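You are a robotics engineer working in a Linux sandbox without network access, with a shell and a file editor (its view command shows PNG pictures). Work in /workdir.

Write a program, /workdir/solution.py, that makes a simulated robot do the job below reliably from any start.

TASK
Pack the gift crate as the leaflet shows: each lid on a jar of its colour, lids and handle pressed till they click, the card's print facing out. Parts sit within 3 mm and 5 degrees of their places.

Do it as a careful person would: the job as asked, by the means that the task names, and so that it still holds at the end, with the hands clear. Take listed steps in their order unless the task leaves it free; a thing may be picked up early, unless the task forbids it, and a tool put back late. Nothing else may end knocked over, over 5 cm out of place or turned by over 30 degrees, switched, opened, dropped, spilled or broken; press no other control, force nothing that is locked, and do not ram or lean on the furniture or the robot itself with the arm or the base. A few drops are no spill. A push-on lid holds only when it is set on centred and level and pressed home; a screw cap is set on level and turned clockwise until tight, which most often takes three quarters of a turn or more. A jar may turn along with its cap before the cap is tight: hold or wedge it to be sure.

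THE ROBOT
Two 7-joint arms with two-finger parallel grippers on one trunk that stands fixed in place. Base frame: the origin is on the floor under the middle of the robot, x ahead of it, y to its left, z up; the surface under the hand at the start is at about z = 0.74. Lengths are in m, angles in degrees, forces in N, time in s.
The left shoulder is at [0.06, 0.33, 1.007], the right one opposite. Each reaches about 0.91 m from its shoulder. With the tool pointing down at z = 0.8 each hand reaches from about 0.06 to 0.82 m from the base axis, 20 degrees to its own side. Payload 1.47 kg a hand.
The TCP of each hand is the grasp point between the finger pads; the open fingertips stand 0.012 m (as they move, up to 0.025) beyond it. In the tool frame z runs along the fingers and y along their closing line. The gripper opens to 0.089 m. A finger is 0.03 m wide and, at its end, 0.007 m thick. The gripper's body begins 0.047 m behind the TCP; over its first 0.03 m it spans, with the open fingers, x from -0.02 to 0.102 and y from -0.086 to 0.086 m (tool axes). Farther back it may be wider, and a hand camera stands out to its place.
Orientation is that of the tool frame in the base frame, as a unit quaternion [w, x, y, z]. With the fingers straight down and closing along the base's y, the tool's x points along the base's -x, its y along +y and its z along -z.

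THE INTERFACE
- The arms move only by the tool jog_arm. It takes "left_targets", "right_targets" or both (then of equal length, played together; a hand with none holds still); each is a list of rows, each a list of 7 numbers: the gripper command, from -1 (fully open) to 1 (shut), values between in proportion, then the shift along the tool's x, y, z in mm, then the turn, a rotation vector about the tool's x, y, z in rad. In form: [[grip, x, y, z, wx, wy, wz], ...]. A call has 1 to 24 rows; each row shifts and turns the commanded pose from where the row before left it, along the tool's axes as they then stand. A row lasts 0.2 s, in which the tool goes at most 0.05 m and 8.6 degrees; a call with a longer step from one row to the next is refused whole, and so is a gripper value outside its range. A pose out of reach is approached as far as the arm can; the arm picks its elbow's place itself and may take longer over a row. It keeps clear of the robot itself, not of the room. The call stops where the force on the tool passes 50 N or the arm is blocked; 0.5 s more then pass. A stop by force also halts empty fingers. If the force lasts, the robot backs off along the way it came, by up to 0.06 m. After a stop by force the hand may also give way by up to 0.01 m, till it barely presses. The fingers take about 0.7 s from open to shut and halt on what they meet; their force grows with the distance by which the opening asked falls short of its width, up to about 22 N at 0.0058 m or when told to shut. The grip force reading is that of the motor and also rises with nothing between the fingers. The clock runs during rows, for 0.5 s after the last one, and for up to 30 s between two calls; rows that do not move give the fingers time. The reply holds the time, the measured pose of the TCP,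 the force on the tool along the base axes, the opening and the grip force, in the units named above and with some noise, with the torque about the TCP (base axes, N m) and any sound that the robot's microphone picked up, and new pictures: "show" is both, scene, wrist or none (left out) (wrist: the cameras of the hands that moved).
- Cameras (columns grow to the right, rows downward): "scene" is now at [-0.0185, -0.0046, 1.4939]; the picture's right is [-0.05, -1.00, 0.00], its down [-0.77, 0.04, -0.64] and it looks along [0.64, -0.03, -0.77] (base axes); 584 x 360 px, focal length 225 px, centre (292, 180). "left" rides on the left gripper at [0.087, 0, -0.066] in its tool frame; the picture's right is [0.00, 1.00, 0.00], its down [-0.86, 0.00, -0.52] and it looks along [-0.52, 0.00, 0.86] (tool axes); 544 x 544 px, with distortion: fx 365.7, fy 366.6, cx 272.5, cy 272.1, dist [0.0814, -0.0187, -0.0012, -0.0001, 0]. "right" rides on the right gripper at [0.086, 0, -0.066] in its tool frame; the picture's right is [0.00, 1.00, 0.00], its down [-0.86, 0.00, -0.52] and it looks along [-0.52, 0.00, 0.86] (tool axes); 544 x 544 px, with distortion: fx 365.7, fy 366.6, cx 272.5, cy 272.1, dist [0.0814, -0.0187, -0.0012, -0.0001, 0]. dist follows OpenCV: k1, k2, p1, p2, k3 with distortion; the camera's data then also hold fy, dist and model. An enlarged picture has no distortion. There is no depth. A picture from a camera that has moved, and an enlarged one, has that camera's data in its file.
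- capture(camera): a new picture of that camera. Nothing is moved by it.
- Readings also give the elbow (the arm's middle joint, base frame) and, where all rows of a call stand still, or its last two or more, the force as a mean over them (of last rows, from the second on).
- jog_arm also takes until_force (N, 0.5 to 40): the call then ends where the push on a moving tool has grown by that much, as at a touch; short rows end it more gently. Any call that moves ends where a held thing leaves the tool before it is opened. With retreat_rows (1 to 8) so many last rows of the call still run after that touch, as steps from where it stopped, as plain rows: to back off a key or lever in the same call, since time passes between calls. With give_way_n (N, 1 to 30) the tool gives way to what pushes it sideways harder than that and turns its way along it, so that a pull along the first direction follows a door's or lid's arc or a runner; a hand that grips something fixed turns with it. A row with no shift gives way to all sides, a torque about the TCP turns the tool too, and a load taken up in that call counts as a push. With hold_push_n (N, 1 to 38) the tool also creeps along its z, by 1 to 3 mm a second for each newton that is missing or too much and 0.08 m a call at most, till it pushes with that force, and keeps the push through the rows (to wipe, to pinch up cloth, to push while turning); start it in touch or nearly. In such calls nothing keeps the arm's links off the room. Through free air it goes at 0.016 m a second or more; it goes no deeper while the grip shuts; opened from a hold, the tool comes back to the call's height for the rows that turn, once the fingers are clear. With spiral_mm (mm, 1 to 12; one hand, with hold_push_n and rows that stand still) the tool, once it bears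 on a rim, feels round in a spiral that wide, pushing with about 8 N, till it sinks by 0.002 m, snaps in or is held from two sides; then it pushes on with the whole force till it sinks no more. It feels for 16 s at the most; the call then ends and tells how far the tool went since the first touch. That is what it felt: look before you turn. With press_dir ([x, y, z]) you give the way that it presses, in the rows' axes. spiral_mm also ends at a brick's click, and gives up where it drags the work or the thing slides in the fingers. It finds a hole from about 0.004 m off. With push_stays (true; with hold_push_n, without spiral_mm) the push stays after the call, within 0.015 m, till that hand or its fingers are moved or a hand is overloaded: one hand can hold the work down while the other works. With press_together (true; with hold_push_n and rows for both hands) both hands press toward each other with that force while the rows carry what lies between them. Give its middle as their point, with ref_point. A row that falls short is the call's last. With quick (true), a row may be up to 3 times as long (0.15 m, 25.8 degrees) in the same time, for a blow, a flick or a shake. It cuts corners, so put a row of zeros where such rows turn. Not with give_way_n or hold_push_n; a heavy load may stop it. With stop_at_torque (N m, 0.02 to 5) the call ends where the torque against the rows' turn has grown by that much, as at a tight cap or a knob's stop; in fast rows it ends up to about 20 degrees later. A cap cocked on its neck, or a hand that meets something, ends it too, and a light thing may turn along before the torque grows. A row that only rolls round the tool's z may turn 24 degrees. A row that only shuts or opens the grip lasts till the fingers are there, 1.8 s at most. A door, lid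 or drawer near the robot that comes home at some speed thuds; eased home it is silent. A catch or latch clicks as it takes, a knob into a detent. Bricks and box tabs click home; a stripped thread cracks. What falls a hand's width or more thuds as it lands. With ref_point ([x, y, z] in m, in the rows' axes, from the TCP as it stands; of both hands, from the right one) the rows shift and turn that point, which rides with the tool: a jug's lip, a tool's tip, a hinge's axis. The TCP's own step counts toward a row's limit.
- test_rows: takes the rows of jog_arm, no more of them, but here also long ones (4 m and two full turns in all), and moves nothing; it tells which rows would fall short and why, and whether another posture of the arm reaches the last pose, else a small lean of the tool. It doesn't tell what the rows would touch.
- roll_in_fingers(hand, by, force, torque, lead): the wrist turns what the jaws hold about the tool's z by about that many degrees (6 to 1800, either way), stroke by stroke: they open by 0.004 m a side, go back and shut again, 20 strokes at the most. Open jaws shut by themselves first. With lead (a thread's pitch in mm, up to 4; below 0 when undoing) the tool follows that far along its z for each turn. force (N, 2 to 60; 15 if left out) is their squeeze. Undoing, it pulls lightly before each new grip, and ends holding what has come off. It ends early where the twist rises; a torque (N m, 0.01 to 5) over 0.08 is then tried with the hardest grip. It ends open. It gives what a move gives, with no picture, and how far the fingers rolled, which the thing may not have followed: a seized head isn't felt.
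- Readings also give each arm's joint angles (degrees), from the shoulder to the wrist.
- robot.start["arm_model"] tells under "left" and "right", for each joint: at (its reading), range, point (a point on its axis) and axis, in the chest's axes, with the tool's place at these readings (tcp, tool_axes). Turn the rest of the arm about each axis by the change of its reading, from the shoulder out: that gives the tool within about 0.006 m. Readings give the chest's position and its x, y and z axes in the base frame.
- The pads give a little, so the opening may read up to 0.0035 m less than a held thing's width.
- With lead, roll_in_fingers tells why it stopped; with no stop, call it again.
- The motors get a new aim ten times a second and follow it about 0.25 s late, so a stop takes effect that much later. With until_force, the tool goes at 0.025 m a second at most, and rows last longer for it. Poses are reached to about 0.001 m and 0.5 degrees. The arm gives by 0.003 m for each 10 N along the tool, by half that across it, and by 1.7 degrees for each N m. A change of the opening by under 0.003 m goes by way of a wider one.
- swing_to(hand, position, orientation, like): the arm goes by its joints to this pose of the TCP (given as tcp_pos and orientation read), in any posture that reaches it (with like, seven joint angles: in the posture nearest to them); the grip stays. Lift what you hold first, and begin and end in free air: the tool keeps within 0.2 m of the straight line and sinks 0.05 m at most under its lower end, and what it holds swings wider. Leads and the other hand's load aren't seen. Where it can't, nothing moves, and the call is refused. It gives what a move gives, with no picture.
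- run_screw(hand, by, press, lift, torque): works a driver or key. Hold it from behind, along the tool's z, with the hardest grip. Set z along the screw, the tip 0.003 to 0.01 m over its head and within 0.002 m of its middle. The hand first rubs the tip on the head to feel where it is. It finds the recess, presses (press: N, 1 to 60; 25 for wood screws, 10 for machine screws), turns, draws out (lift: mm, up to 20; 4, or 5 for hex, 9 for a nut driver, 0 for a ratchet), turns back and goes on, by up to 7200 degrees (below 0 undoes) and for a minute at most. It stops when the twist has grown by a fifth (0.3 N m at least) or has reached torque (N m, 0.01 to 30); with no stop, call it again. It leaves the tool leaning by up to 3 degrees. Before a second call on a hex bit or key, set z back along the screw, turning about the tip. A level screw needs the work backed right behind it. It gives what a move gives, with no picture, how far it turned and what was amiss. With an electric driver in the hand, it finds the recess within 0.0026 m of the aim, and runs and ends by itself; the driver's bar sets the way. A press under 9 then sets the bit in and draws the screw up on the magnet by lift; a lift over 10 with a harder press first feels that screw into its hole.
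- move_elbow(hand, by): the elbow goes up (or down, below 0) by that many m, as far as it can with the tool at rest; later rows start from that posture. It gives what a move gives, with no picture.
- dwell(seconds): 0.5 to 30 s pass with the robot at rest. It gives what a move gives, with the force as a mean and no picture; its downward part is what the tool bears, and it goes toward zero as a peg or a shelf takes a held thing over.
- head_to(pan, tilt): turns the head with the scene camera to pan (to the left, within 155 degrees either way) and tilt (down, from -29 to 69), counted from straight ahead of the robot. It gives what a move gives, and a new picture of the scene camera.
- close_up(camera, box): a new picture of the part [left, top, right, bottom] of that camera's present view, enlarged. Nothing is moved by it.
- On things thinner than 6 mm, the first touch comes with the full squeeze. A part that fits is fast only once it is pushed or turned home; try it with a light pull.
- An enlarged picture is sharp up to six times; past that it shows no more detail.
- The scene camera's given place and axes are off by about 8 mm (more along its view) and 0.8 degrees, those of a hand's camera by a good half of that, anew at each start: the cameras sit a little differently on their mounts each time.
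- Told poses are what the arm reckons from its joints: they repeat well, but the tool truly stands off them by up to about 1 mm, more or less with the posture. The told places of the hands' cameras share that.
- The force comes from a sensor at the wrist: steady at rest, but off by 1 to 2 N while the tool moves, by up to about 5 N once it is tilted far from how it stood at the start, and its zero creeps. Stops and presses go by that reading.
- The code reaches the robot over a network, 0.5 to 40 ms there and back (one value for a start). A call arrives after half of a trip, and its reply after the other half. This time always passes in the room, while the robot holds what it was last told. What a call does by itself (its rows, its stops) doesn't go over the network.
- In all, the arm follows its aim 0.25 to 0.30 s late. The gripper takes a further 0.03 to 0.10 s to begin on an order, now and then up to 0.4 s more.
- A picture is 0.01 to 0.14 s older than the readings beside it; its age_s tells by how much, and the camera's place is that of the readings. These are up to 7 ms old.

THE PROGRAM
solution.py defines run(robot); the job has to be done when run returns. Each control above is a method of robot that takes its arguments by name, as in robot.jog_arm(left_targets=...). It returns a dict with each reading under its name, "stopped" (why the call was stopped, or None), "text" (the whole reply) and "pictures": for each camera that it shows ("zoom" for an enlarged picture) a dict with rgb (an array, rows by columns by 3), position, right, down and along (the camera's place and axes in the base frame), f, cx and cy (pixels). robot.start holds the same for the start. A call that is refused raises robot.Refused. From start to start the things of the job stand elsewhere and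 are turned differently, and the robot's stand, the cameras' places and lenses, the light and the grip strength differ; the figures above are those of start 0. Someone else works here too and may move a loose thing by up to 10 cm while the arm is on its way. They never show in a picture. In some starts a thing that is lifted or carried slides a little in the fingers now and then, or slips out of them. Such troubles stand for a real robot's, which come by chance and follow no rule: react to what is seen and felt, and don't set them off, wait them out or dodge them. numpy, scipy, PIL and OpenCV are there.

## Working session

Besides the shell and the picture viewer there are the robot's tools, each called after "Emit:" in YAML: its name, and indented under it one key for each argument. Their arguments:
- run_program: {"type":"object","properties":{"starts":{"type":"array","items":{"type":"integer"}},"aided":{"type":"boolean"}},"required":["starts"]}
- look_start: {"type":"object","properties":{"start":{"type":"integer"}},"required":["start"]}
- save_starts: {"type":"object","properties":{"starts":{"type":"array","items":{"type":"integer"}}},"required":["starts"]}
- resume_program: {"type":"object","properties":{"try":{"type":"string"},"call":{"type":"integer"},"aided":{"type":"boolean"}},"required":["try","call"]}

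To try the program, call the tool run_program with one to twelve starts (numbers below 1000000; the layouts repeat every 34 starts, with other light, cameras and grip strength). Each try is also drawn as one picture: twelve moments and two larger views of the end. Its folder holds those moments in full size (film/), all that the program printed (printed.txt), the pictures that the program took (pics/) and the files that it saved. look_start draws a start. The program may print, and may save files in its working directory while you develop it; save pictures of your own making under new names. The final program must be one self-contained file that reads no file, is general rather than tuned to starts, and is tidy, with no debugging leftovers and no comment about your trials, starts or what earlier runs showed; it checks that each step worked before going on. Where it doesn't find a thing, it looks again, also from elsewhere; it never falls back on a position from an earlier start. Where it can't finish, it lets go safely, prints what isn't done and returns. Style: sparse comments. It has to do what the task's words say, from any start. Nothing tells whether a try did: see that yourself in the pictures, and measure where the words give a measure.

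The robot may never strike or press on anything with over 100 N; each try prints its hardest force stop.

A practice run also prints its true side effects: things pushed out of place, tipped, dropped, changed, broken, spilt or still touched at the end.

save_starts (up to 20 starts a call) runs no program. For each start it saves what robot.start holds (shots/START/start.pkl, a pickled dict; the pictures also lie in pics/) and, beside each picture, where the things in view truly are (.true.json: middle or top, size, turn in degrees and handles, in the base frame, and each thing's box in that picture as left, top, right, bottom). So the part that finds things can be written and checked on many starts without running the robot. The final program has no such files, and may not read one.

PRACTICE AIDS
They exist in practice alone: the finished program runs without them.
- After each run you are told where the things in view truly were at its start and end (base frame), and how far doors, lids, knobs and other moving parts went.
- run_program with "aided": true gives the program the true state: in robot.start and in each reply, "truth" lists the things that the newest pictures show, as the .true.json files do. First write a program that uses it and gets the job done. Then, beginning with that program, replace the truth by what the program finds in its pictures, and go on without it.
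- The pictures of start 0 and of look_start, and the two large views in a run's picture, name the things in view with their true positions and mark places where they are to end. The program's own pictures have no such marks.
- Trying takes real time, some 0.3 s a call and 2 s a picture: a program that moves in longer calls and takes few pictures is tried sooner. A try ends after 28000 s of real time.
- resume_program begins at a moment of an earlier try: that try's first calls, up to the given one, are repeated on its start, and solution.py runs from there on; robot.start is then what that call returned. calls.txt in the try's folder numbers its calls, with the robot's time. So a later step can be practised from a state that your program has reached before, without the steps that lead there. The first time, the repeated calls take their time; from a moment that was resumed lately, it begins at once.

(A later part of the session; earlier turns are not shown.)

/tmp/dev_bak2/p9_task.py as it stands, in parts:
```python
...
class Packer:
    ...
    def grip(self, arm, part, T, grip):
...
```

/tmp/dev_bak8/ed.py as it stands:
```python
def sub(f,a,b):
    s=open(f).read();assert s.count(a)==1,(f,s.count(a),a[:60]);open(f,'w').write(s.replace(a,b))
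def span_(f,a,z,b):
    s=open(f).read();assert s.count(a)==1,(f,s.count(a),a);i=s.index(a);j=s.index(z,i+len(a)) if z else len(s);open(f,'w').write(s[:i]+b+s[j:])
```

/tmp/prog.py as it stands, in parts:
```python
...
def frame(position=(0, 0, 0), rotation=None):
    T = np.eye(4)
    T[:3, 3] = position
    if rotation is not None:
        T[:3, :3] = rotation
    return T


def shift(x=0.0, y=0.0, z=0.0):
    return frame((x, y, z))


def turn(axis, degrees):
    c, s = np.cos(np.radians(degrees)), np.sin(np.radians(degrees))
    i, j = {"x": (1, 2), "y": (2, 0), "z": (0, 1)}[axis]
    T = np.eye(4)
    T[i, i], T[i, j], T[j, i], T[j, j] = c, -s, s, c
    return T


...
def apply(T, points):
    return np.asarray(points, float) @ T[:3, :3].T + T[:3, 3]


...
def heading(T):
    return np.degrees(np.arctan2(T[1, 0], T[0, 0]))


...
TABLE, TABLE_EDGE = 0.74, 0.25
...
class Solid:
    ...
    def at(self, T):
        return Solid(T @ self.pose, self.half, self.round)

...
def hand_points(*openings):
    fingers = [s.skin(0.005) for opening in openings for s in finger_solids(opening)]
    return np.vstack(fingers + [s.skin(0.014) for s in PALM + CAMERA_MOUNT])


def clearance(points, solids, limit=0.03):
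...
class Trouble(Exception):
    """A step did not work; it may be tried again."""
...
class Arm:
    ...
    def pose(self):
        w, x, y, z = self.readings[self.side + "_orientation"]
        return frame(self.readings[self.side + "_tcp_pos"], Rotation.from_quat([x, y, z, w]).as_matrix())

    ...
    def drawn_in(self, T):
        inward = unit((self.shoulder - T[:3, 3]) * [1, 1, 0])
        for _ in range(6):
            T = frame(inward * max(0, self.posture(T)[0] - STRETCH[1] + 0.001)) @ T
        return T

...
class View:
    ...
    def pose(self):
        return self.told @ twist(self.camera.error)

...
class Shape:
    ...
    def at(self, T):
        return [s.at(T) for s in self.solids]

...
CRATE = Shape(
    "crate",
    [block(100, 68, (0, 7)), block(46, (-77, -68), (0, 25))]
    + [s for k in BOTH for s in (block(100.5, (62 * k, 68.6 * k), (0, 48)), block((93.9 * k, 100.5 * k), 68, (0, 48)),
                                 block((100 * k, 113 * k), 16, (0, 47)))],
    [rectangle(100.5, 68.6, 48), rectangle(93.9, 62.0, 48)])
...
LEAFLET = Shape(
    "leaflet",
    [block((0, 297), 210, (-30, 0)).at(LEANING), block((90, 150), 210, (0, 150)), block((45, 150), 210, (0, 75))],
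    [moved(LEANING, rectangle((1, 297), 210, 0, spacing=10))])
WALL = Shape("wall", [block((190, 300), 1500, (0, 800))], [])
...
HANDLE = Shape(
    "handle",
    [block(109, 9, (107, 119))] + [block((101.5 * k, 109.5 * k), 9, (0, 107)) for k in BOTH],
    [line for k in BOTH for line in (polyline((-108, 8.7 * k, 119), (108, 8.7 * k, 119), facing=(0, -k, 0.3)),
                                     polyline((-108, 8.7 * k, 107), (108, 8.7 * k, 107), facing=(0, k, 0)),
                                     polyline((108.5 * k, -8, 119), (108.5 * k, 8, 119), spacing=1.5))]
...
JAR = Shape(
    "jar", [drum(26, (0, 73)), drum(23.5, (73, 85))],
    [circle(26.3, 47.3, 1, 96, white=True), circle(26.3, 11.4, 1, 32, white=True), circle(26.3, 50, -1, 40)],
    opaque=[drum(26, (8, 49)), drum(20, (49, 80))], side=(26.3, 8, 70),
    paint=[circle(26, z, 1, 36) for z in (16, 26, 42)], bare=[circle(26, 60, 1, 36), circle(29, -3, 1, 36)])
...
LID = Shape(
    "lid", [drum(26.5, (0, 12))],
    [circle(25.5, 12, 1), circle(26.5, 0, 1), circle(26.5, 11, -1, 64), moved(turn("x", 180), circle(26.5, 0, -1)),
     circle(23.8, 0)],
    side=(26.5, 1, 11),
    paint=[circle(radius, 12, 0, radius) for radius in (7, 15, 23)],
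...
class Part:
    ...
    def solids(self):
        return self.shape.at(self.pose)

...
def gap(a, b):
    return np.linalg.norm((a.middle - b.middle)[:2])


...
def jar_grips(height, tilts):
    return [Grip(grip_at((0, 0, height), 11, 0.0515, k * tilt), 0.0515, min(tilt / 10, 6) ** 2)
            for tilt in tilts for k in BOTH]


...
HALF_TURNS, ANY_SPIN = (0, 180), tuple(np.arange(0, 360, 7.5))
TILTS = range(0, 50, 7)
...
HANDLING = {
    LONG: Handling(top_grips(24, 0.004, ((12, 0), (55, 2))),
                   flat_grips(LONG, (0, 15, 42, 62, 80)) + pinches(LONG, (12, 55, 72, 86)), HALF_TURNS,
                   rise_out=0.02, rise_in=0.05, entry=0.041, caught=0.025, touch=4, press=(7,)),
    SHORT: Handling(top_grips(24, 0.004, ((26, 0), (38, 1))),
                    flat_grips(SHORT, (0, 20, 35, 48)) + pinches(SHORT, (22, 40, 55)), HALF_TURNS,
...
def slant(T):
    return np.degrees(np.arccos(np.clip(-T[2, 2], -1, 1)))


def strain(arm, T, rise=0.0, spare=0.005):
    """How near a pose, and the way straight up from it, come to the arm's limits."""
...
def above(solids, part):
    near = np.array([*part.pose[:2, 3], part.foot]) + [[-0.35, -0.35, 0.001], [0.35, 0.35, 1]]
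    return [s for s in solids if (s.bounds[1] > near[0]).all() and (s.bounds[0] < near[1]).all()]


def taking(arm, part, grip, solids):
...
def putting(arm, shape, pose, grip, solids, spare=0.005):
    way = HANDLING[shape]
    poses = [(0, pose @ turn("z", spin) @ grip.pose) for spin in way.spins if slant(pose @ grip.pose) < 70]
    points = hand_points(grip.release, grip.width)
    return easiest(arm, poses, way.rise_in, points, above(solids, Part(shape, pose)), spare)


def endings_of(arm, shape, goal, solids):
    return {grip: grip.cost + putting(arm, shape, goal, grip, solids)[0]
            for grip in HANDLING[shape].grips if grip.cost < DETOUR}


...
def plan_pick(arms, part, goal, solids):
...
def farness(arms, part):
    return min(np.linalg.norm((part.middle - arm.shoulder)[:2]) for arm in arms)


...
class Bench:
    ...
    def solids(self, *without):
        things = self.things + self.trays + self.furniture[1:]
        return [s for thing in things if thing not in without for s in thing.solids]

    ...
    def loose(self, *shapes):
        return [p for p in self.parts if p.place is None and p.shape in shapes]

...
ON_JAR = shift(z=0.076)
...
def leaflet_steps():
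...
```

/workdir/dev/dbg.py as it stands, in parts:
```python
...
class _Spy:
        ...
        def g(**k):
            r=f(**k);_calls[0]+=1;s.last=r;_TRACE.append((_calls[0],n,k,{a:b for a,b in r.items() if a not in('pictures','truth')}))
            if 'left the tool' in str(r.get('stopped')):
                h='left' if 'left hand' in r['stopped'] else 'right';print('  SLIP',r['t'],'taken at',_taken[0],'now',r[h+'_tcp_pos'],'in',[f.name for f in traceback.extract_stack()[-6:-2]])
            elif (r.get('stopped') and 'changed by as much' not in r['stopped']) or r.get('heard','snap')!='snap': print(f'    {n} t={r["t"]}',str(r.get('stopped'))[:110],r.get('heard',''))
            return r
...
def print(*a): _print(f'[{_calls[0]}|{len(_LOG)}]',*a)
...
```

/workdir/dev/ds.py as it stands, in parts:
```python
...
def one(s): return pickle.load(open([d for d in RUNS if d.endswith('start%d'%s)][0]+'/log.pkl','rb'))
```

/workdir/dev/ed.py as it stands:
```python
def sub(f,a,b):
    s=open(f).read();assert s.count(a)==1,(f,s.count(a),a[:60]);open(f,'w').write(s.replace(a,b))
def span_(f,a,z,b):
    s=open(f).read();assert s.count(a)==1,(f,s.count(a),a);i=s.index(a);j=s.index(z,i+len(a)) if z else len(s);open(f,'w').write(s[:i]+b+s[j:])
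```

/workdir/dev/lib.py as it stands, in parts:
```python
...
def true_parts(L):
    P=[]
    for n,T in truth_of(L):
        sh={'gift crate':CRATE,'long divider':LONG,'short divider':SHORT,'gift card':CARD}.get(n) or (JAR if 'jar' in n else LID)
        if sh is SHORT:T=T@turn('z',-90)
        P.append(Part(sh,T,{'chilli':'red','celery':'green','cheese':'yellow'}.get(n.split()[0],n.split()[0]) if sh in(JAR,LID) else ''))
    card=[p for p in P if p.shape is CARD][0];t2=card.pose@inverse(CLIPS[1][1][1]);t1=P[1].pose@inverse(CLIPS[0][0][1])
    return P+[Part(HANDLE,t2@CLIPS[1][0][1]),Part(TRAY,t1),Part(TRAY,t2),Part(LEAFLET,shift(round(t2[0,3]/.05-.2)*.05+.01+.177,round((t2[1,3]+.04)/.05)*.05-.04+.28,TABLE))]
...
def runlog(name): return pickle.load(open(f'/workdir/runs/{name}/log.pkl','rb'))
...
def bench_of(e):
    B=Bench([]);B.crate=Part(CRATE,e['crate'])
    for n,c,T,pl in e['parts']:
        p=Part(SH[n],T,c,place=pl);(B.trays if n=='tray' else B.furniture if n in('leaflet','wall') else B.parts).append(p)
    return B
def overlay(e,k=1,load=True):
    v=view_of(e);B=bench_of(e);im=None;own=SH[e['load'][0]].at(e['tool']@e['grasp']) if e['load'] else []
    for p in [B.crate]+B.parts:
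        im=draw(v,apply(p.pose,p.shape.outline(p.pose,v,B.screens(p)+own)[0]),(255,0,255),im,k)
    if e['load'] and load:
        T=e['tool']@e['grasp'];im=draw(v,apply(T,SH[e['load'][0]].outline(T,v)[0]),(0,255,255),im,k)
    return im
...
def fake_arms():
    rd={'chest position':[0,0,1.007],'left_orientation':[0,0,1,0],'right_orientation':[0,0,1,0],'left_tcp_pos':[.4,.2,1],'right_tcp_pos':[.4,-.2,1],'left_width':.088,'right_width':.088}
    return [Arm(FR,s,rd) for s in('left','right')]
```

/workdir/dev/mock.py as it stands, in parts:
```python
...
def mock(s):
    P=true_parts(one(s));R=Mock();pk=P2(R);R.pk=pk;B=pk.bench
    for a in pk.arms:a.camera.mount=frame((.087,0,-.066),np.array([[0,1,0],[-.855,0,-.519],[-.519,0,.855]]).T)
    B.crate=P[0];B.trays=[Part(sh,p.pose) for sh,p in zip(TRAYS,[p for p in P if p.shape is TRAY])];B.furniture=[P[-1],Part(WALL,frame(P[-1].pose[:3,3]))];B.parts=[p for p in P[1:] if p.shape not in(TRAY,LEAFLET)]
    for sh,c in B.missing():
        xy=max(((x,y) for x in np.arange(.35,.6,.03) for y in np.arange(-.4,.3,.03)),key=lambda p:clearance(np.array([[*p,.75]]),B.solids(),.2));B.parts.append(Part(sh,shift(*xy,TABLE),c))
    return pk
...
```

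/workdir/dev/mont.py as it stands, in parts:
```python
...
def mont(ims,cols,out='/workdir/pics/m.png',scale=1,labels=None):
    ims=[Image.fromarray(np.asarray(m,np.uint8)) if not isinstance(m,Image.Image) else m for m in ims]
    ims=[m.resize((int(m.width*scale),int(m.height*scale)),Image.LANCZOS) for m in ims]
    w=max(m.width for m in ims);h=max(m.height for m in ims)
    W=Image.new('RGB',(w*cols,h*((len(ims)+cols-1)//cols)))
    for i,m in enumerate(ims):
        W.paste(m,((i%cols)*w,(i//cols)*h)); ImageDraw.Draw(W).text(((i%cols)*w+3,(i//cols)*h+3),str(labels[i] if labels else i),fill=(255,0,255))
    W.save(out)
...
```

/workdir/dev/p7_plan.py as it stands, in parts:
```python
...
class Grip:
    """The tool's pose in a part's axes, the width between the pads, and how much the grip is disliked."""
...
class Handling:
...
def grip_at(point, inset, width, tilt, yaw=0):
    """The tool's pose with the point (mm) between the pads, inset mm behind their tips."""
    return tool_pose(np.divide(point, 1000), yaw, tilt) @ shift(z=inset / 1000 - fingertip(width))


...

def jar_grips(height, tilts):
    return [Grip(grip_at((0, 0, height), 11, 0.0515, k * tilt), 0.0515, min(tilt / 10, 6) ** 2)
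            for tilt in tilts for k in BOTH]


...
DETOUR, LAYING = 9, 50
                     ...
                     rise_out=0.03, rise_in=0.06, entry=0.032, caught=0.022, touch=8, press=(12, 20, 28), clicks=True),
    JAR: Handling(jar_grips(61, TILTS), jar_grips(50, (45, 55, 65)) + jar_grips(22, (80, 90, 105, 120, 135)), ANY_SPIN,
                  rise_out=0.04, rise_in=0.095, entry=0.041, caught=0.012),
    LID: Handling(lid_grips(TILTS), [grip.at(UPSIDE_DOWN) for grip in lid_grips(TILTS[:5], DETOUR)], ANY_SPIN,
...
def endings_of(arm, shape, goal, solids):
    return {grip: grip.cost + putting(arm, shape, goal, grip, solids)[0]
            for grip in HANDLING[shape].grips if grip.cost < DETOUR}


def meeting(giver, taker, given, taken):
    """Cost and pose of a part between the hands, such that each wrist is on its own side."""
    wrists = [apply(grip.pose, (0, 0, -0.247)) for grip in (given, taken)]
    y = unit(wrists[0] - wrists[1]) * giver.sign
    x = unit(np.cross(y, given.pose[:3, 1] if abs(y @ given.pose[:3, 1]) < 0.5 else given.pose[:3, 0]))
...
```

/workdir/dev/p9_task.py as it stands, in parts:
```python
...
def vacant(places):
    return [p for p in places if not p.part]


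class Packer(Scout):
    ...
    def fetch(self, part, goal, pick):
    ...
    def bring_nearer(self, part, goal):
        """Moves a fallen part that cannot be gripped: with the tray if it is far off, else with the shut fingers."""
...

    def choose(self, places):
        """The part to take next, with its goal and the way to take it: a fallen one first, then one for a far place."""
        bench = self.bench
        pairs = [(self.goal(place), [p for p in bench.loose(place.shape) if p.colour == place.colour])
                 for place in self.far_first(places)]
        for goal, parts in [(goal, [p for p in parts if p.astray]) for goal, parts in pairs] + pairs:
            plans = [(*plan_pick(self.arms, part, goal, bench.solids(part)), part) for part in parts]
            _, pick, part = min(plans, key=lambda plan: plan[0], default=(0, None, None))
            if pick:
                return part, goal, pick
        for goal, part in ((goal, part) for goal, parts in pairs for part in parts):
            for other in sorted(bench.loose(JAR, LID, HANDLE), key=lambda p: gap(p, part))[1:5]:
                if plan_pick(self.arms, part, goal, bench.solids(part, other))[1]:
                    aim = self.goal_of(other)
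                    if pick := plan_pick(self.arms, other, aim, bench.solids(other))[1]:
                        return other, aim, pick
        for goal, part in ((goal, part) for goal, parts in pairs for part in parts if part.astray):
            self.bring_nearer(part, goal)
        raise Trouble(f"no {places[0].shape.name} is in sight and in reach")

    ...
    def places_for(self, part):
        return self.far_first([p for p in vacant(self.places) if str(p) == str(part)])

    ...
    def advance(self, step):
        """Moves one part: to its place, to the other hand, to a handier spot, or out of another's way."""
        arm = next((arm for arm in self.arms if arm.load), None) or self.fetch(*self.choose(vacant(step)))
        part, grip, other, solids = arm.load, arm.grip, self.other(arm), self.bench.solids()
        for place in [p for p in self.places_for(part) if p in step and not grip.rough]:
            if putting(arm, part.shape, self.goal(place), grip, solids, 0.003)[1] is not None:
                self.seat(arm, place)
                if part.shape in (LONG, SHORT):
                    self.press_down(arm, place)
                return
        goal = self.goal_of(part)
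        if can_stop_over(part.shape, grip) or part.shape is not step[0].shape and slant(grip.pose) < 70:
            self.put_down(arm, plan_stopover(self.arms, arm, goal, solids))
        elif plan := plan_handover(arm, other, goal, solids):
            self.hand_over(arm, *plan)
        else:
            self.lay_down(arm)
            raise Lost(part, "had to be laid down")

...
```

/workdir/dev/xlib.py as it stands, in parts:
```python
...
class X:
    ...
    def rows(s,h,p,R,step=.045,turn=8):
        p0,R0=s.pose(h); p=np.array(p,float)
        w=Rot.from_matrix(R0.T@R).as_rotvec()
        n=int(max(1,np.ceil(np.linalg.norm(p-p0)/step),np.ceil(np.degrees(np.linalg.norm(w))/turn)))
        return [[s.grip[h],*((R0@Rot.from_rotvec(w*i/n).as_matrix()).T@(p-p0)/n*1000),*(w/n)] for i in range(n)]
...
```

```bash
cd /workdir/dev; cat > t44.py <<'E'
from lib import *
import lib
L=runlog('032_start116');arms=fake_arms()
def jar_pose(t):
    return None
for i in (55,62,66,73,77,81,84,85):
    e=L[i];B=bench_of(e);t=[t for t in e['truth'] if t['tilt']>20][0]
    if i==55: print(t)
    goal=B.crate.pose@shift(.064,.032,.007)
    for s in (1,-1):
        T=frame(t['centre'])@turn('z',t['yaw']+90*(1-s))@turn('y',90)@shift(z=-.0425);T[2,3]=.766
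        p=Part(JAR,T,'yellow',astray=True);so=B.solids();near=above(so,p)
        t0=time.time();c,pk=plan_pick(arms,p,goal,so)
        tk={(a.side,round(slant(g.pose))):round(taking(a,p,g,near)[0],1) for a in arms for g in HANDLING[JAR].rescue}
        print(i,t['centre'],np.round(T[:3,2],2),round(c,1),pk and (pk.arm.side,slant(pk.grip.pose)),{k:v for k,v in tk.items() if v<np.inf},round(time.time()-t0,1))
print([min(endings_of(a,JAR,goal,so).values()) for a in arms])
mont([overlay(L[i]) for i in (55,77,84)],3)
E
python t44.py
```

```text
{'name': 'cheese jar', 'centre': [0.787, -0.035, 0.766], 'size': [0.052, 0.052, 0.085], 'yaw': 134.0, 'tilt': 90, 'foot_top_z': [0.731, 0.801]}
55 [0.787, -0.035, 0.766] [-0.69  0.72  0.  ] inf None {('left', 45): np.float64(20.7), ('left', 55): np.float64(12.7), ('left', 65): np.float64(8.1), ('right', 45): np.float64(24.3), ('right', 55): np.float64(18.4), ('right', 65): np.float64(12.6)} 0.4
55 [0.787, -0.035, 0.766] [ 0.69 -0.72  0.  ] inf None {('left', 135): np.float64(24.0), ('right', 105): np.float64(8.5), ('right', 120): np.float64(12.4)} 0.4
62 [0.735, 0.024, 0.765] [-0.59  0.81  0.  ] inf None {('left', 45): np.float64(20.6), ('left', 55): np.float64(12.6), ('left', 65): np.float64(6.7), ('left', 80): np.float64(3.8), ('right', 45): np.float64(28.0), ('right', 55): np.float64(19.3), ('right', 65): np.float64(12.9), ('right', 80): np.float64(7.6), ('right', 90): np.float64(7.0), ('right', 105): np.float64(15.7)} 0.4
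62 [0.735, 0.024, 0.765] [ 0.59 -0.81  0.  ] inf None {('left', 105): np.float64(4.9), ('left', 120): np.float64(11.3), ('left', 135): np.float64(22.8), ('right', 80): np.float64(8.2), ('right', 90): np.float64(6.5), ('right', 105): np.float64(8.1), ('right', 120): np.float64(15.2)} 0.4
66 [0.7, -0.01, 0.765] [-0.68  0.73  0.  ] inf None {('left', 45): np.float64(20.7), ('left', 55): np.float64(12.7), ('left', 65): np.float64(6.7), ('left', 80): np.float64(2.4), ('right', 45): np.float64(21.3), ('right', 55): np.float64(13.3), ('right', 65): np.float64(7.3), ('right', 80): np.float64(3.2), ('right', 90): np.float64(2.4)} 0.4
66 [0.7, -0.01, 0.765] [ 0.68 -0.73  0.  ] inf None {('left', 135): np.float64(23.4), ('right', 80): np.float64(3.2), ('right', 90): np.float64(1.9), ('right', 105): np.float64(3.8), ('right', 120): np.float64(9.9), ('right', 135): np.float64(21.4)} 0.4
73 [0.645, 0.011, 0.765] [-0.42  0.91  0.  ] inf None {('left', 45): np.float64(21.0), ('left', 55): np.float64(12.9), ('left', 65): np.float64(7.0), ('left', 80): np.float64(1.4), ('left', 90): np.float64(0.5), ('right', 45): np.float64(23.6), ('right', 55): np.float64(15.0), ('right', 65): np.float64(8.5), ('right', 80): np.float64(2.2), ('right', 90): np.float64(1.2)} 0.5
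73 [0.645, 0.011, 0.765] [ 0.42 -0.91  0.  ] inf None {('left', 80): np.float64(5.0), ('left', 90): np.float64(4.8), ('left', 105): np.float64(8.5), ('left', 120): np.float64(15.6), ('right', 55): np.float64(17.4), ('right', 65): np.float64(6.7), ('right', 80): np.float64(2.9), ('right', 90): np.float64(2.6), ('right', 105): np.float64(6.5), ('right', 120): np.float64(14.0)} 0.5
77 [0.599, -0.012, 0.765] [-0.44  0.9   0.  ] inf None {('left', 45): np.float64(20.6), ('left', 55): np.float64(12.6), ('left', 65): np.float64(6.7), ('left', 80): np.float64(1.4), ('left', 90): np.float64(0.7), ('right', 45): np.float64(21.6), ('right', 55): np.float64(13.6), ('right', 65): np.float64(7.5), ('right', 80): np.float64(2.2), ('right', 90): np.float64(1.4)} 0.5
77 [0.599, -0.012, 0.765] [ 0.44 -0.9   0.  ] inf None {('left', 80): np.float64(4.9), ('left', 90): np.float64(2.7), ('left', 105): np.float64(4.7), ('left', 120): np.float64(11.1), ('left', 135): np.float64(22.7), ('right', 80): np.float64(1.4), ('right', 90): np.float64(0.4), ('right', 105): np.float64(2.7), ('right', 120): np.float64(9.4), ('right', 135): np.float64(21.4)} 0.5
81 [0.577, -0.022, 0.765] [-0.42  0.91  0.  ] inf None {('left', 45): np.float64(20.6), ('left', 55): np.float64(12.6), ('left', 65): np.float64(6.7), ('left', 80): np.float64(1.4), ('left', 90): np.float64(0.7), ('right', 45): np.float64(21.7), ('right', 55): np.float64(13.6), ('right', 65): np.float64(7.6), ('right', 80): np.float64(2.2), ('right', 90): np.float64(1.4)} 0.5
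81 [0.577, -0.022, 0.765] [ 0.42 -0.91  0.  ] inf None {('left', 80): np.float64(5.0), ('left', 90): np.float64(3.9), ('left', 105): np.float64(4.8), ('left', 120): np.float64(11.2), ('left', 135): np.float64(22.7), ('right', 80): np.float64(1.4), ('right', 90): np.float64(0.4), ('right', 105): np.float64(2.6), ('right', 120): np.float64(9.4), ('right', 135): np.float64(21.4)} 0.5
84 [0.585, -0.038, 0.765] [-0.44  0.9   0.  ] inf None {('left', 45): np.float64(20.6), ('left', 55): np.float64(12.6), ('left', 65): np.float64(6.7), ('left', 80): np.float64(1.4), ('left', 90): np.float64(0.7), ('right', 45): np.float64(21.6), ('right', 55): np.float64(13.6), ('right', 65): np.float64(7.5), ('right', 80): np.float64(2.1), ('right', 90): np.float64(1.4)} 0.6
84 [0.585, -0.038, 0.765] [ 0.44 -0.9   0.  ] inf None {('left', 80): np.float64(9.7), ('left', 90): np.float64(4.0), ('left', 105): np.float64(4.9), ('left', 120): np.float64(11.3), ('left', 135): np.float64(22.8), ('right', 80): np.float64(1.5), ('right', 90): np.float64(0.4), ('right', 105): np.float64(2.7), ('right', 120): np.float64(9.4), ('right', 135): np.float64(21.4)} 0.5
85 [0.541, -0.064, 0.765] [-0.48  0.87  0.  ] inf None {('left', 45): np.float64(20.6), ('left', 55): np.float64(12.7), ('left', 65): np.float64(6.7), ('left', 80): np.float64(1.5), ('left', 90): np.float64(0.5), ('left', 105): np.float64(9.7), ('right', 45): np.float64(21.6), ('right', 55): np.float64(13.5), ('right', 65): np.float64(7.5), ('right', 80): np.float64(2.1), ('right', 90): np.float64(1.0), ('right', 105): np.float64(10.1)} 0.5
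85 [0.541, -0.064, 0.765] [ 0.48 -0.87  0.  ] inf None {('left', 120): np.float64(11.7), ('left', 135): np.float64(22.4), ('right', 55): np.float64(18.6), ('right', 65): np.float64(7.1), ('right', 80): np.float64(1.5), ('right', 90): np.float64(0.4), ('right', 105): np.float64(2.7), ('right', 120): np.float64(9.4), ('right', 135): np.float64(20.6)} 0.5
[inf, inf]
```

View /workdir/pics/m.png

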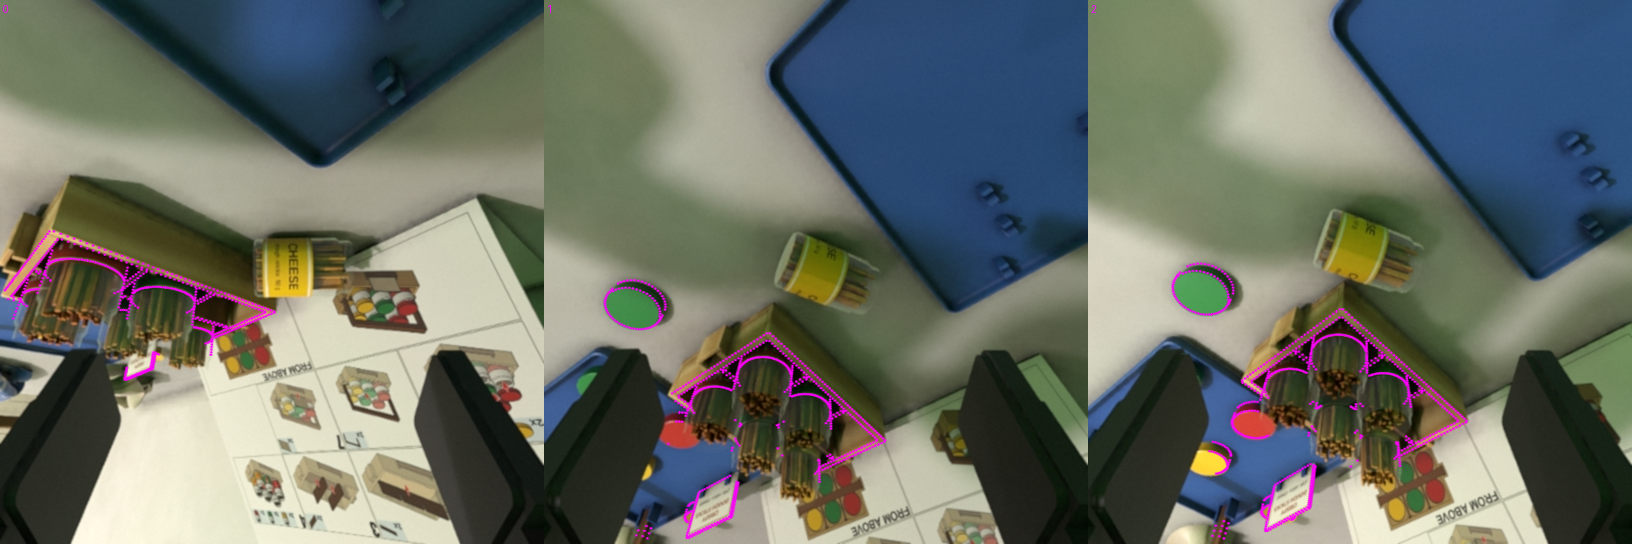

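```bash
cd /workdir/dev; cat > t45.py <<'E'
from lib import *
L=runlog('032_start116');arms=fake_arms()
e=L[77];B=bench_of(e);goal=B.crate.pose@shift(.064,.032,.007);so=B.solids();print(goal[:3,3],B.furniture[0].pose[:3,3])
names=[(str(t),s) for t in B.things+B.trays+B.furniture[1:] for s in t.solids]
for a in arms:
    for g in HANDLING[JAR].grips:
        pts=hand_points(g.release,g.width);rows=[]
        for sp in ANY_SPIN:
            T=goal@turn('z',sp)@g.pose
            if strain(a,T,.095)<np.inf:
                c=min((clearance(apply(a.drawn_in(shift(z=l)@T),pts),[s]),n,l) for n,s in names for l in (0,.02,.04,.08));rows.append((round(c[0]*1000,1),sp,c[1],c[2]))
        if rows: print(a.side,round(slant(g.pose)),len(rows),sorted(rows)[::-1][:3])
E
python t45.py
```

```text
[ 0.7661 -0.1244  0.7473] [ 0.8375 -0.1094  0.74  ]
left 35 5 [(np.float64(-2.8), np.float64(150.0), 'yellow jar', 0), (np.float64(-3.3), np.float64(157.5), 'yellow jar', 0), (np.float64(-3.6), np.float64(142.5), 'green jar', 0)]
left 42 9 [(np.float64(-3.0), np.float64(157.5), 'yellow jar', 0), (np.float64(-4.4), np.float64(150.0), 'green jar', 0), (np.float64(-5.9), np.float64(165.0), 'yellow jar', 0)]
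left 42 4 [(np.float64(-6.5), np.float64(307.5), 'green jar', 0), (np.float64(-6.5), np.float64(300.0), 'green jar', 0), (np.float64(-20.5), np.float64(0.0), 'red jar', 0)]
left 49 11 [(np.float64(-5.6), np.float64(165.0), 'yellow jar', 0), (np.float64(-5.6), np.float64(157.5), 'green jar', 0), (np.float64(-5.8), np.float64(150.0), 'green jar', 0)]
left 49 7 [(np.float64(-6.6), np.float64(345.0), 'red jar', 0.02), (np.float64(-6.7), np.float64(300.0), 'green jar', 0), (np.float64(-6.9), np.float64(307.5), 'green jar', 0)]
right 14 15 [(np.float64(1.4), np.float64(225.0), 'green jar', 0), (np.float64(-0.0), np.float64(142.5), 'yellow jar', 0), (np.float64(-0.8), np.float64(232.5), 'green jar', 0)]
right 14 7 [(np.float64(-0.0), np.float64(322.5), 'yellow jar', 0), (np.float64(-0.8), np.float64(52.5), 'green jar', 0), (np.float64(-2.3), np.float64(330.0), 'yellow jar', 0)]
right 21 18 [(np.float64(-0.5), np.float64(142.5), 'yellow jar', 0), (np.float64(-1.7), np.float64(225.0), 'yellow jar', 0), (np.float64(-1.7), np.float64(135.0), 'green jar', 0)]
right 21 11 [(np.float64(-0.5), np.float64(322.5), 'yellow jar', 0), (np.float64(-1.7), np.float64(315.0), 'green jar', 0), (np.float64(-1.7), np.float64(45.0), 'yellow jar', 0)]
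right 28 19 [(np.float64(-0.8), np.float64(142.5), 'green jar', 0), (np.float64(-2.8), np.float64(150.0), 'yellow jar', 0), (np.float64(-3.6), np.float64(157.5), 'yellow jar', 0)]
right 28 12 [(np.float64(-0.8), np.float64(322.5), 'green jar', 0), (np.float64(-2.8), np.float64(330.0), 'yellow jar', 0), (np.float64(-3.6), np.float64(337.5), 'yellow jar', 0)]
right 35 20 [(np.float64(-2.8), np.float64(150.0), 'yellow jar', 0), (np.float64(-3.3), np.float64(157.5), 'yellow jar', 0), (np.float64(-3.6), np.float64(142.5), 'green jar', 0)]
right 35 14 [(np.float64(-2.8), np.float64(330.0), 'yellow jar', 0), (np.float64(-3.3), np.float64(337.5), 'yellow jar', 0), (np.float64(-3.6), np.float64(322.5), 'green jar', 0)]
right 42 20 [(np.float64(-3.0), np.float64(157.5), 'yellow jar', 0), (np.float64(-4.4), np.float64(150.0), 'green jar', 0), (np.float64(-5.9), np.float64(225.0), 'green jar', 0)]
right 42 15 [(np.float64(-3.0), np.float64(337.5), 'yellow jar', 0), (np.float64(-4.4), np.float64(330.0), 'green jar', 0), (np.float64(-5.9), np.float64(322.5), 'green jar', 0)]
right 49 20 [(np.float64(-5.6), np.float64(165.0), 'yellow jar', 0), (np.float64(-5.6), np.float64(157.5), 'green jar', 0), (np.float64(-5.8), np.float64(150.0), 'green jar', 0)]
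right 49 16 [(np.float64(-5.6), np.float64(337.5), 'green jar', 0), (np.float64(-5.8), np.float64(330.0), 'green jar', 0), (np.float64(-5.9), np.float64(322.5), 'green jar', 0)]
```

```bash
cd /workdir/dev; cat > t46.py <<'E'
from lib import *
import lib
arms=fake_arms();steps=leaflet_steps()
def cost(shape,goal,so,grips):
    return min(g.cost+putting(a,shape,goal,g,so)[0] for a in arms for g in grips)
for s in range(20):
    P=true_parts(one(s));C=P[0].pose;base=P[0].solids+P[-1].solids+Part(WALL,frame(P[-1].pose[:3,3])).solids
    for pl in steps[0]+steps[1]: base+=pl.shape.at(C@pl.pose)
    out=[]
    far=sorted(steps[2],key=lambda p:-farness(arms,Part(JAR,C@p.pose)))[:2]
    for pl in far:
        so=base+[x for q in steps[2] if q is not pl for x in JAR.at(C@q.pose)]
        a=cost(JAR,C@pl.pose,so,HANDLING[JAR].grips);b=cost(JAR,C@pl.pose,so,jar_grips(67,TILTS))
        so=base+JAR.at(C@pl.pose)+[x for q in steps[2] if q is not pl for x in JAR.at(C@q.pose)+LID.at(C@q.pose@ON_JAR)]
        out.append(f'{farness(arms,Part(JAR,C@pl.pose)):.3f} jar {a:.1f} high {b:.1f} lid {cost(LID,C@pl.pose@ON_JAR,so,HANDLING[LID].grips):.1f}')
    print(s,C[:2,3].round(2),round(heading(C)),out)
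E
python t46.py
```

```text
0 [ 0.59 -0.06] -90 ['0.653 jar 1.7 high 1.7 lid 3.8', '0.627 jar 1.7 high 1.7 lid 3.8']
1 [ 0.65 -0.18] -91 ['0.660 jar 1.7 high 1.7 lid 3.8', '0.640 jar 1.7 high 1.7 lid 3.8']
2 [ 0.63 -0.09] -87 ['0.671 jar 1.8 high 1.9 lid 3.8', '0.648 jar 1.7 high 1.7 lid 3.8']
3 [ 0.59 -0.05] -85 ['0.636 jar 1.7 high 1.7 lid 3.8', '0.629 jar 1.7 high 1.7 lid 3.8']
4 [0.58 0.05] -88 ['0.637 jar 1.7 high 1.7 lid 3.8', '0.613 jar 1.7 high 1.7 lid 3.8']
5 [ 0.52 -0.05] -176 ['0.614 jar 1.7 high 1.7 lid 3.8', '0.588 jar 1.7 high 1.7 lid 3.8']
6 [ 0.59 -0.06] -90 ['0.653 jar 1.7 high 1.7 lid 3.8', '0.627 jar 1.7 high 1.7 lid 3.8']
7 [ 0.63 -0.06] -142 ['0.697 jar 3.2 high 2.7 lid 4.5', '0.680 jar 2.2 high 2.3 lid 3.8']
8 [ 0.59 -0.01] -90 ['0.650 jar 1.7 high 1.7 lid 3.8', '0.629 jar 1.7 high 1.7 lid 3.8']
9 [ 0.46 -0.05] 1 ['0.561 jar 1.8 high 1.8 lid 3.9', '0.529 jar 1.7 high 1.7 lid 3.8']Traceback (most recent call last):
  File "/workdir/dev/t46.py", line 7, in <module>
    P=true_parts(one(s));C=P[0].pose;base=P[0].solids+P[-1].solids+Part(WALL,frame(P[-1].pose[:3,3])).solids
                 ~~~^^^
  File "/workdir/dev/ds.py", line 5, in one
    def one(s): return pickle.load(open([d for d in RUNS if d.endswith('start%d'%s)][0]+'/log.pkl','rb'))
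                                        ~~~~~~~~~~~~~~~~~~~~~~~~~~~~~~~~~~~~~~~~~~~~^^^
IndexError: list index out of range
```

```bash
cd /workdir/dev; cat ds.py; sed -i 's/for s in range(20):/for s in sorted(int(d.split("start")[-1]) for d in RUNS)[10:]:/' t46.py; python t46.py
```

```text
import glob,pickle,re
RUNS=sorted([d for d in glob.glob('/workdir/runs/01[123]_start*')],key=lambda d:int(d.split('start')[1])%34)
def data():
    for d in RUNS: yield int(d.split('start')[1]),pickle.load(open(d+'/log.pkl','rb'))
def one(s): return pickle.load(open([d for d in RUNS if d.endswith('start%d'%s)][0]+'/log.pkl','rb'))
14 [ 0.7  -0.15] -1 ['0.735 jar inf high 5.4 lid 6.2', '0.718 jar 4.2 high 4.0 lid 5.2']
44 [0.62 0.07] -1 ['0.684 jar 2.6 high 2.5 lid 4.1', '0.660 jar 1.7 high 1.7 lid 3.8']
45 [ 0.59 -0.06] -90 ['0.653 jar 1.7 high 1.7 lid 3.8', '0.627 jar 1.7 high 1.7 lid 3.8']
46 [ 0.67 -0.12] 165 ['0.716 jar 3.8 high 3.4 lid 4.8', '0.683 jar 2.5 high 2.6 lid 4.1']
47 [ 0.59 -0.06] -90 ['0.653 jar 1.7 high 1.7 lid 3.8', '0.627 jar 1.7 high 1.7 lid 3.8']
49 [0.58 0.06] -90 ['0.642 jar 1.7 high 1.7 lid 3.8', '0.618 jar 1.7 high 1.7 lid 3.8']
50 [0.64 0.  ] -91 ['0.694 jar 3.0 high 2.7 lid 4.6', '0.667 jar 1.7 high 1.7 lid 3.8']
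51 [ 0.48 -0.11] 169 ['0.547 jar 1.7 high 1.7 lid 3.8', '0.511 jar 1.7 high 1.7 lid 3.8']
52 [ 0.68 -0.12] -98 ['0.709 jar 3.3 high 2.9 lid 4.6', '0.679 jar 2.2 high 2.3 lid 3.8']
53 [ 0.65 -0.09] -88 ['0.690 jar 3.0 high 2.5 lid 4.5', '0.667 jar 1.7 high 1.7 lid 3.8']
```

```bash
cd /workdir/dev; cat > t47.py <<'E'
from lib import *
import lib
arms=fake_arms();steps=leaflet_steps()
def cost(shape,goal,so,grips):
    return min(g.cost+putting(a,shape,goal,g,so)[0] for a in arms for g in grips)
JG=HANDLING[JAR].grips+jar_grips(67,TILTS)
for x,y,yaw in [(.70,-.1,0),(.70,-.03,0),(.70,0.03,0),(.72,-.03,0),(.70,0,30),(.70,0,-45),(.70,0,-90),(.73,0,-90),(.73,0,90),(.70,-.03,180),(.40,0,-90),(.40,0,0)]:
    C=shift(x,y,TABLE)@turn('z',yaw);lx=max(.8375,apply(C,CRATE.skin)[:,0].max()+.01);LF=shift(lx,y,TABLE);base=CRATE.at(C)+LEAFLET.at(LF)+WALL.at(LF);out=[]
    order=[p for st in steps for p in sorted(st,key=lambda p:-np.linalg.norm((apply(C,p.pose[:3,3])-arms[0].shoulder)[:2]))]
    so=list(base)
    for pl in order:
        out.append(f"{pl.shape.name[0]}{cost(pl.shape,C@pl.pose,so,JG if pl.shape is JAR else HANDLING[pl.shape].grips):.0f}");so+=pl.shape.at(C@pl.pose)
    print(x,y,yaw,f'{max(farness(arms,Part(JAR,C@p.pose)) for p in steps[2]):.3f}',' '.join(out),flush=True)
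E
python t47.py
```

```text
0.7 -0.1 0 0.751 l1 s2 s1 j2 j5 j1 j3 j0 j2 l6 l8 l4 l5 l4 l4 h1 c4
0.7 -0.03 0 0.777 l1 s3 s1 j4 j7 j1 j4 j1 j2 l8 l11 l5 l5 l4 l4 h1 c4
0.7 0.03 0 0.777 l1 s3 s1 j6 j5 j2 j3 j1 j2 l11 l8 l5 l5 l4 l4 h1 c4
0.72 -0.03 0 0.795 l1 s7 s1 j5 j10 j2 j5 j1 j2 l11 l16 l5 l6 l4 l4 h2 c4
0.7 0 30 0.782 l1 s1 s1 j6 j2 j2 j0 j3 j2 l12 l6 l6 l4 l5 l4 h1 c5
0.7 0 -45 0.772 l1 s1 s1 j5 j2 j2 j3 j0 j2 l11 l5 l6 l4 l4 l4 h1 c4
0.7 0 -90 0.749 l1 s1 s1 j2 j4 j1 j2 j3 j2 l5 l8 l4 l5 l5 l4 h3 c4
0.73 0 -90 0.776 l4 s1 s1 j3 j7 j4 j1 j4 j3 l8 l11 l8 l5 l5 l5 h6 c4
0.73 0 90 0.776 l4 s1 s1 j3 j7 j4 j1 j4 j3 l8 l11 l8 l5 l5 l5 h6 cinf
0.7 -0.03 180 0.777 l1 s3 s1 j4 j7 j1 j4 j1 j2 l8 l11 l5 l5 l4 l4 h1 c4
0.4 0 -90 0.497 l0 s1 s1 j0 j1 j0 j0 j2 j2 l4 l4 l4 l4 l4 l4 h0 c4
0.4 0 0 0.502 l1 s1 s1 j0 j0 j1 j1 j2 j2 l4 l4 l4 l4 l4 l4 h1 c4
```

```bash
cd /workdir/dev; cat > _e.py <<'E'
from ed import *
sub('p7_plan.py','''def jar_grips(height, tilts):
    return [Grip(grip_at((0, 0, height), 11, 0.0515, k * tilt), 0.0515, min(tilt / 10, 6) ** 2)
''','''def jar_grips(height, tilts, cost=0):
    return [Grip(grip_at((0, 0, height), 11, 0.0515, k * tilt), 0.0515, cost + min(tilt / 10, 6) ** 2)
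''')
sub('p7_plan.py','''    JAR: Handling(jar_grips(61, TILTS), jar_grips(50, (45, 55, 65)) + jar_grips(22, (80, 90, 105, 120, 135)), ANY_SPIN,
''','''    JAR: Handling(jar_grips(61, TILTS) + jar_grips(67, TILTS[2:5], 3),
                  jar_grips(50, (45, 55, 65)) + jar_grips(22, (80, 90, 105, 120, 135)), ANY_SPIN,
''')
sub('p7_plan.py','''    return {grip: grip.cost + putting(arm, shape, goal, grip, solids)[0]
            for grip in HANDLING[shape].grips if grip.cost < DETOUR}
''','''    return {grip: grip.cost + putting(arm, shape, goal, grip, solids)[0]
            for grip in HANDLING[shape].grips if slant(grip.pose) < 32}


def can_put(arms, shape, goal, solids):
    return any(putting(arm, shape, goal, grip, solids)[0] < np.inf
               for grip in HANDLING[shape].grips for arm in arms if slant(grip.pose) < 32)
''')
span_('p9_task.py','    def choose(self, places):','        part, grip, other, solids = arm.load','''    def next_places(self, step):
        """Vacant places, far ones first, but none that would shut the hands out of a farther one once it is filled."""
        places, fixed = self.far_first(vacant(step)), self.bench.solids(*self.bench.loose(*HANDLING))

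        def shuts_out(near, far):
            return [can_put(self.arms, far.shape, self.goal(far), solids)
                    for solids in (fixed, fixed + near.shape.at(self.goal(near)))] == [True, False]

        return [place for i, place in enumerate(places) if not any(shuts_out(place, far) for far in places[:i])]

    def choose(self, places):
        """The part to take next, with its goal and the way to take it: a fallen one first, then one for a far place."""
        bench = self.bench
        pairs = [(self.goal(p), [part for part in bench.loose(p.shape) if part.colour == p.colour]) for p in places]
        for goal, parts in [(goal, [p for p in parts if p.astray]) for goal, parts in pairs] + pairs:
            plans = [(*plan_pick(self.arms, part, goal, bench.solids(part)), part) for part in parts]
            _, pick, part = min(plans, key=lambda plan: plan[0], default=(0, None, None))
            if pick:
                return part, goal, pick
        for goal, part in ((goal, part) for goal, parts in pairs for part in parts):
            ends = part, replace(part, pose=goal)
            for other in sorted(bench.loose(JAR, LID, HANDLE), key=lambda p: min(gap(p, end) for end in ends))[:6]:
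                if plan_pick(self.arms, part, goal, bench.solids(part, other))[1]:
                    aim = self.goal_of(other)
                    if pick := plan_pick(self.arms, other, aim, bench.solids(other))[1]:
                        return other, aim, pick
        for goal, part in ((goal, part) for goal, parts in pairs for part in parts if part.astray):
            self.bring_nearer(part, goal)
        raise Trouble(f"no {places[0].shape.name} is in sight and in reach")

    def far_first(self, places):
        crate, shoulder = self.bench.crate.pose, self.arms[0].shoulder
        return sorted(places, key=lambda p: -np.linalg.norm((apply(crate, p.pose[:3, 3]) - shoulder)[:2]))

    def goal_of(self, part):
        return self.bench.crate.pose @ self.far_first(p for p in vacant(self.places) if str(p) == str(part))[0].pose

    def advance(self, step):
        """Moves one part: to its place, to the other hand, to a handier spot, or out of another's way."""
        places = self.next_places(step)
        arm = next((arm for arm in self.arms if arm.load), None) or self.fetch(*self.choose(places))
''')
sub('p9_task.py','''[p for p in self.places_for(part) if p in step and not grip.rough]''','''[p for p in places if str(p) == str(part) and not grip.rough]''')
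E
python _e.py; grep -n places_for p*.py; sed -i 's/^JG=.*/JG=HANDLING[JAR].grips/; s/for a in arms for g in grips)/for a in arms for g in grips if slant(g.pose)<32)/' t47.py; python t47.py; python mock.py 0 14 | grep -v show
```

```text
0.7 -0.1 0 0.751 l1 s2 s1 j3 j5 j1 j3 j1 j2 l6 l8 l4 l5 l4 l4 h1 c4
0.7 -0.03 0 0.777 l1 s3 s1 j5 j8 j2 j4 j1 j2 l8 l11 l5 l5 l4 l4 h1 c4
0.7 0.03 0 0.777 l1 s3 s1 j7 j5 j3 j3 j1 j2 l11 l8 l5 l5 l4 l4 h1 c4
0.72 -0.03 0 0.795 l1 s7 s1 j7 j11 j2 j5 j1 j2 l11 l16 l5 l6 l4 l4 h2 c4
0.7 0 30 0.782 l1 s1 s1 j7 j3 j3 j1 j3 j2 l12 l6 l6 l4 l5 l4 h1 c5
0.7 0 -45 0.772 l1 s1 s1 j6 j2 j3 j3 j1 j2 l11 l5 l6 l4 l4 l4 h1 c4
0.7 0 -90 0.749 l1 s1 s1 j3 j4 j1 j3 j3 j2 l5 l8 l4 l5 l5 l4 h3 c4
0.73 0 -90 0.776 l4 s1 s1 j4 j7 j5 j2 j4 j3 l8 l11 l8 l5 l5 l5 h6 c4
0.73 0 90 0.776 l4 s1 s1 j4 j7 j5 j2 j4 j3 l8 l11 l8 l5 l5 l5 h6 cinf
0.7 -0.03 180 0.777 l1 s3 s1 j5 j8 j2 j4 j1 j2 l8 l11 l5 l5 l4 l4 h1 c4
0.4 0 -90 0.497 l0 s1 s1 j1 j1 j1 j1 j2 j2 l4 l4 l4 l4 l4 l4 h0 c4
0.4 0 0 0.502 l1 s1 s1 j1 j1 j1 j1 j2 j2 l4 l4 l4 l4 l4 l4 h1 c4
0 calls 513 46
hand over short divider
put down handle [ 0.399 -0.18 ]
14 calls 549 99
```

```bash
cd /workdir/dev; cat > t48.py <<'E'
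from mock import *
L=runlog('032_start116')
for i in (28,40,45,50,55):
    e=L[i];pk=mock(14);B=bench_of(e);B.arms=pk.arms;pk.bench=B
    for p in B.parts:
        p.astray=p.place is None and p.shape is JAR and p.pose[2,2]<.9
        if p.place is not None: min(pk.places,key=lambda q:np.linalg.norm((q.pose-p.place)[:3,3])+(q.shape is not p.shape)).part=p
    if not any(p.astray for p in B.parts): B.parts.append([p for p in bench_of(L[28]).parts if p.shape is JAR and p.pose[2,2]<.9][0]);B.parts[-1].astray=True
    t=time.time();pl=pk.next_places(pk.steps[2]);print(i,len(vacant(pk.steps[2])),[(str(p),pk.goal(p)[:2,3].round(2)) for p in pl],round(time.time()-t,1))
    try:
        part,goal,pick=pk.choose(pl);print('  ',part,part.middle,goal[:2,3],pick.arm.side,slant(pick.grip.pose),round(time.time()-t,1))
    except Exception as x: print('  ',repr(x),round(time.time()-t,1))
E
python t48.py
```

```text
28 5 [('yellow jar', array([ 0.77, -0.12])), ('green jar', array([ 0.7 , -0.19])), ('green jar', array([ 0.7 , -0.12])), ('red jar', array([ 0.64, -0.19])), ('red jar', array([ 0.64, -0.12]))] 1.1
   TypeError("can't multiply sequence by non-int of type 'numpy.bool'") 1.5
40 5 [('yellow jar', array([ 0.77, -0.12])), ('green jar', array([ 0.7 , -0.19])), ('green jar', array([ 0.7 , -0.12])), ('red jar', array([ 0.64, -0.19])), ('red jar', array([ 0.64, -0.12]))] 1.1
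   TypeError("can't multiply sequence by non-int of type 'numpy.bool'") 1.4
45 3 [('yellow jar', array([ 0.77, -0.12])), ('red jar', array([ 0.64, -0.18])), ('red jar', array([ 0.64, -0.12]))] 1.2
   TypeError("can't multiply sequence by non-int of type 'numpy.bool'") 1.6
50 2 [('yellow jar', array([ 0.77, -0.12])), ('red jar', array([ 0.64, -0.12]))] 0.6
   TypeError("can't multiply sequence by non-int of type 'numpy.bool'") 1.0
55 1 [('yellow jar', array([ 0.77, -0.12]))] 0.0
   TypeError("Mock.jog_arm() got an unexpected keyword argument 'hold_push_n'") 8.2
```

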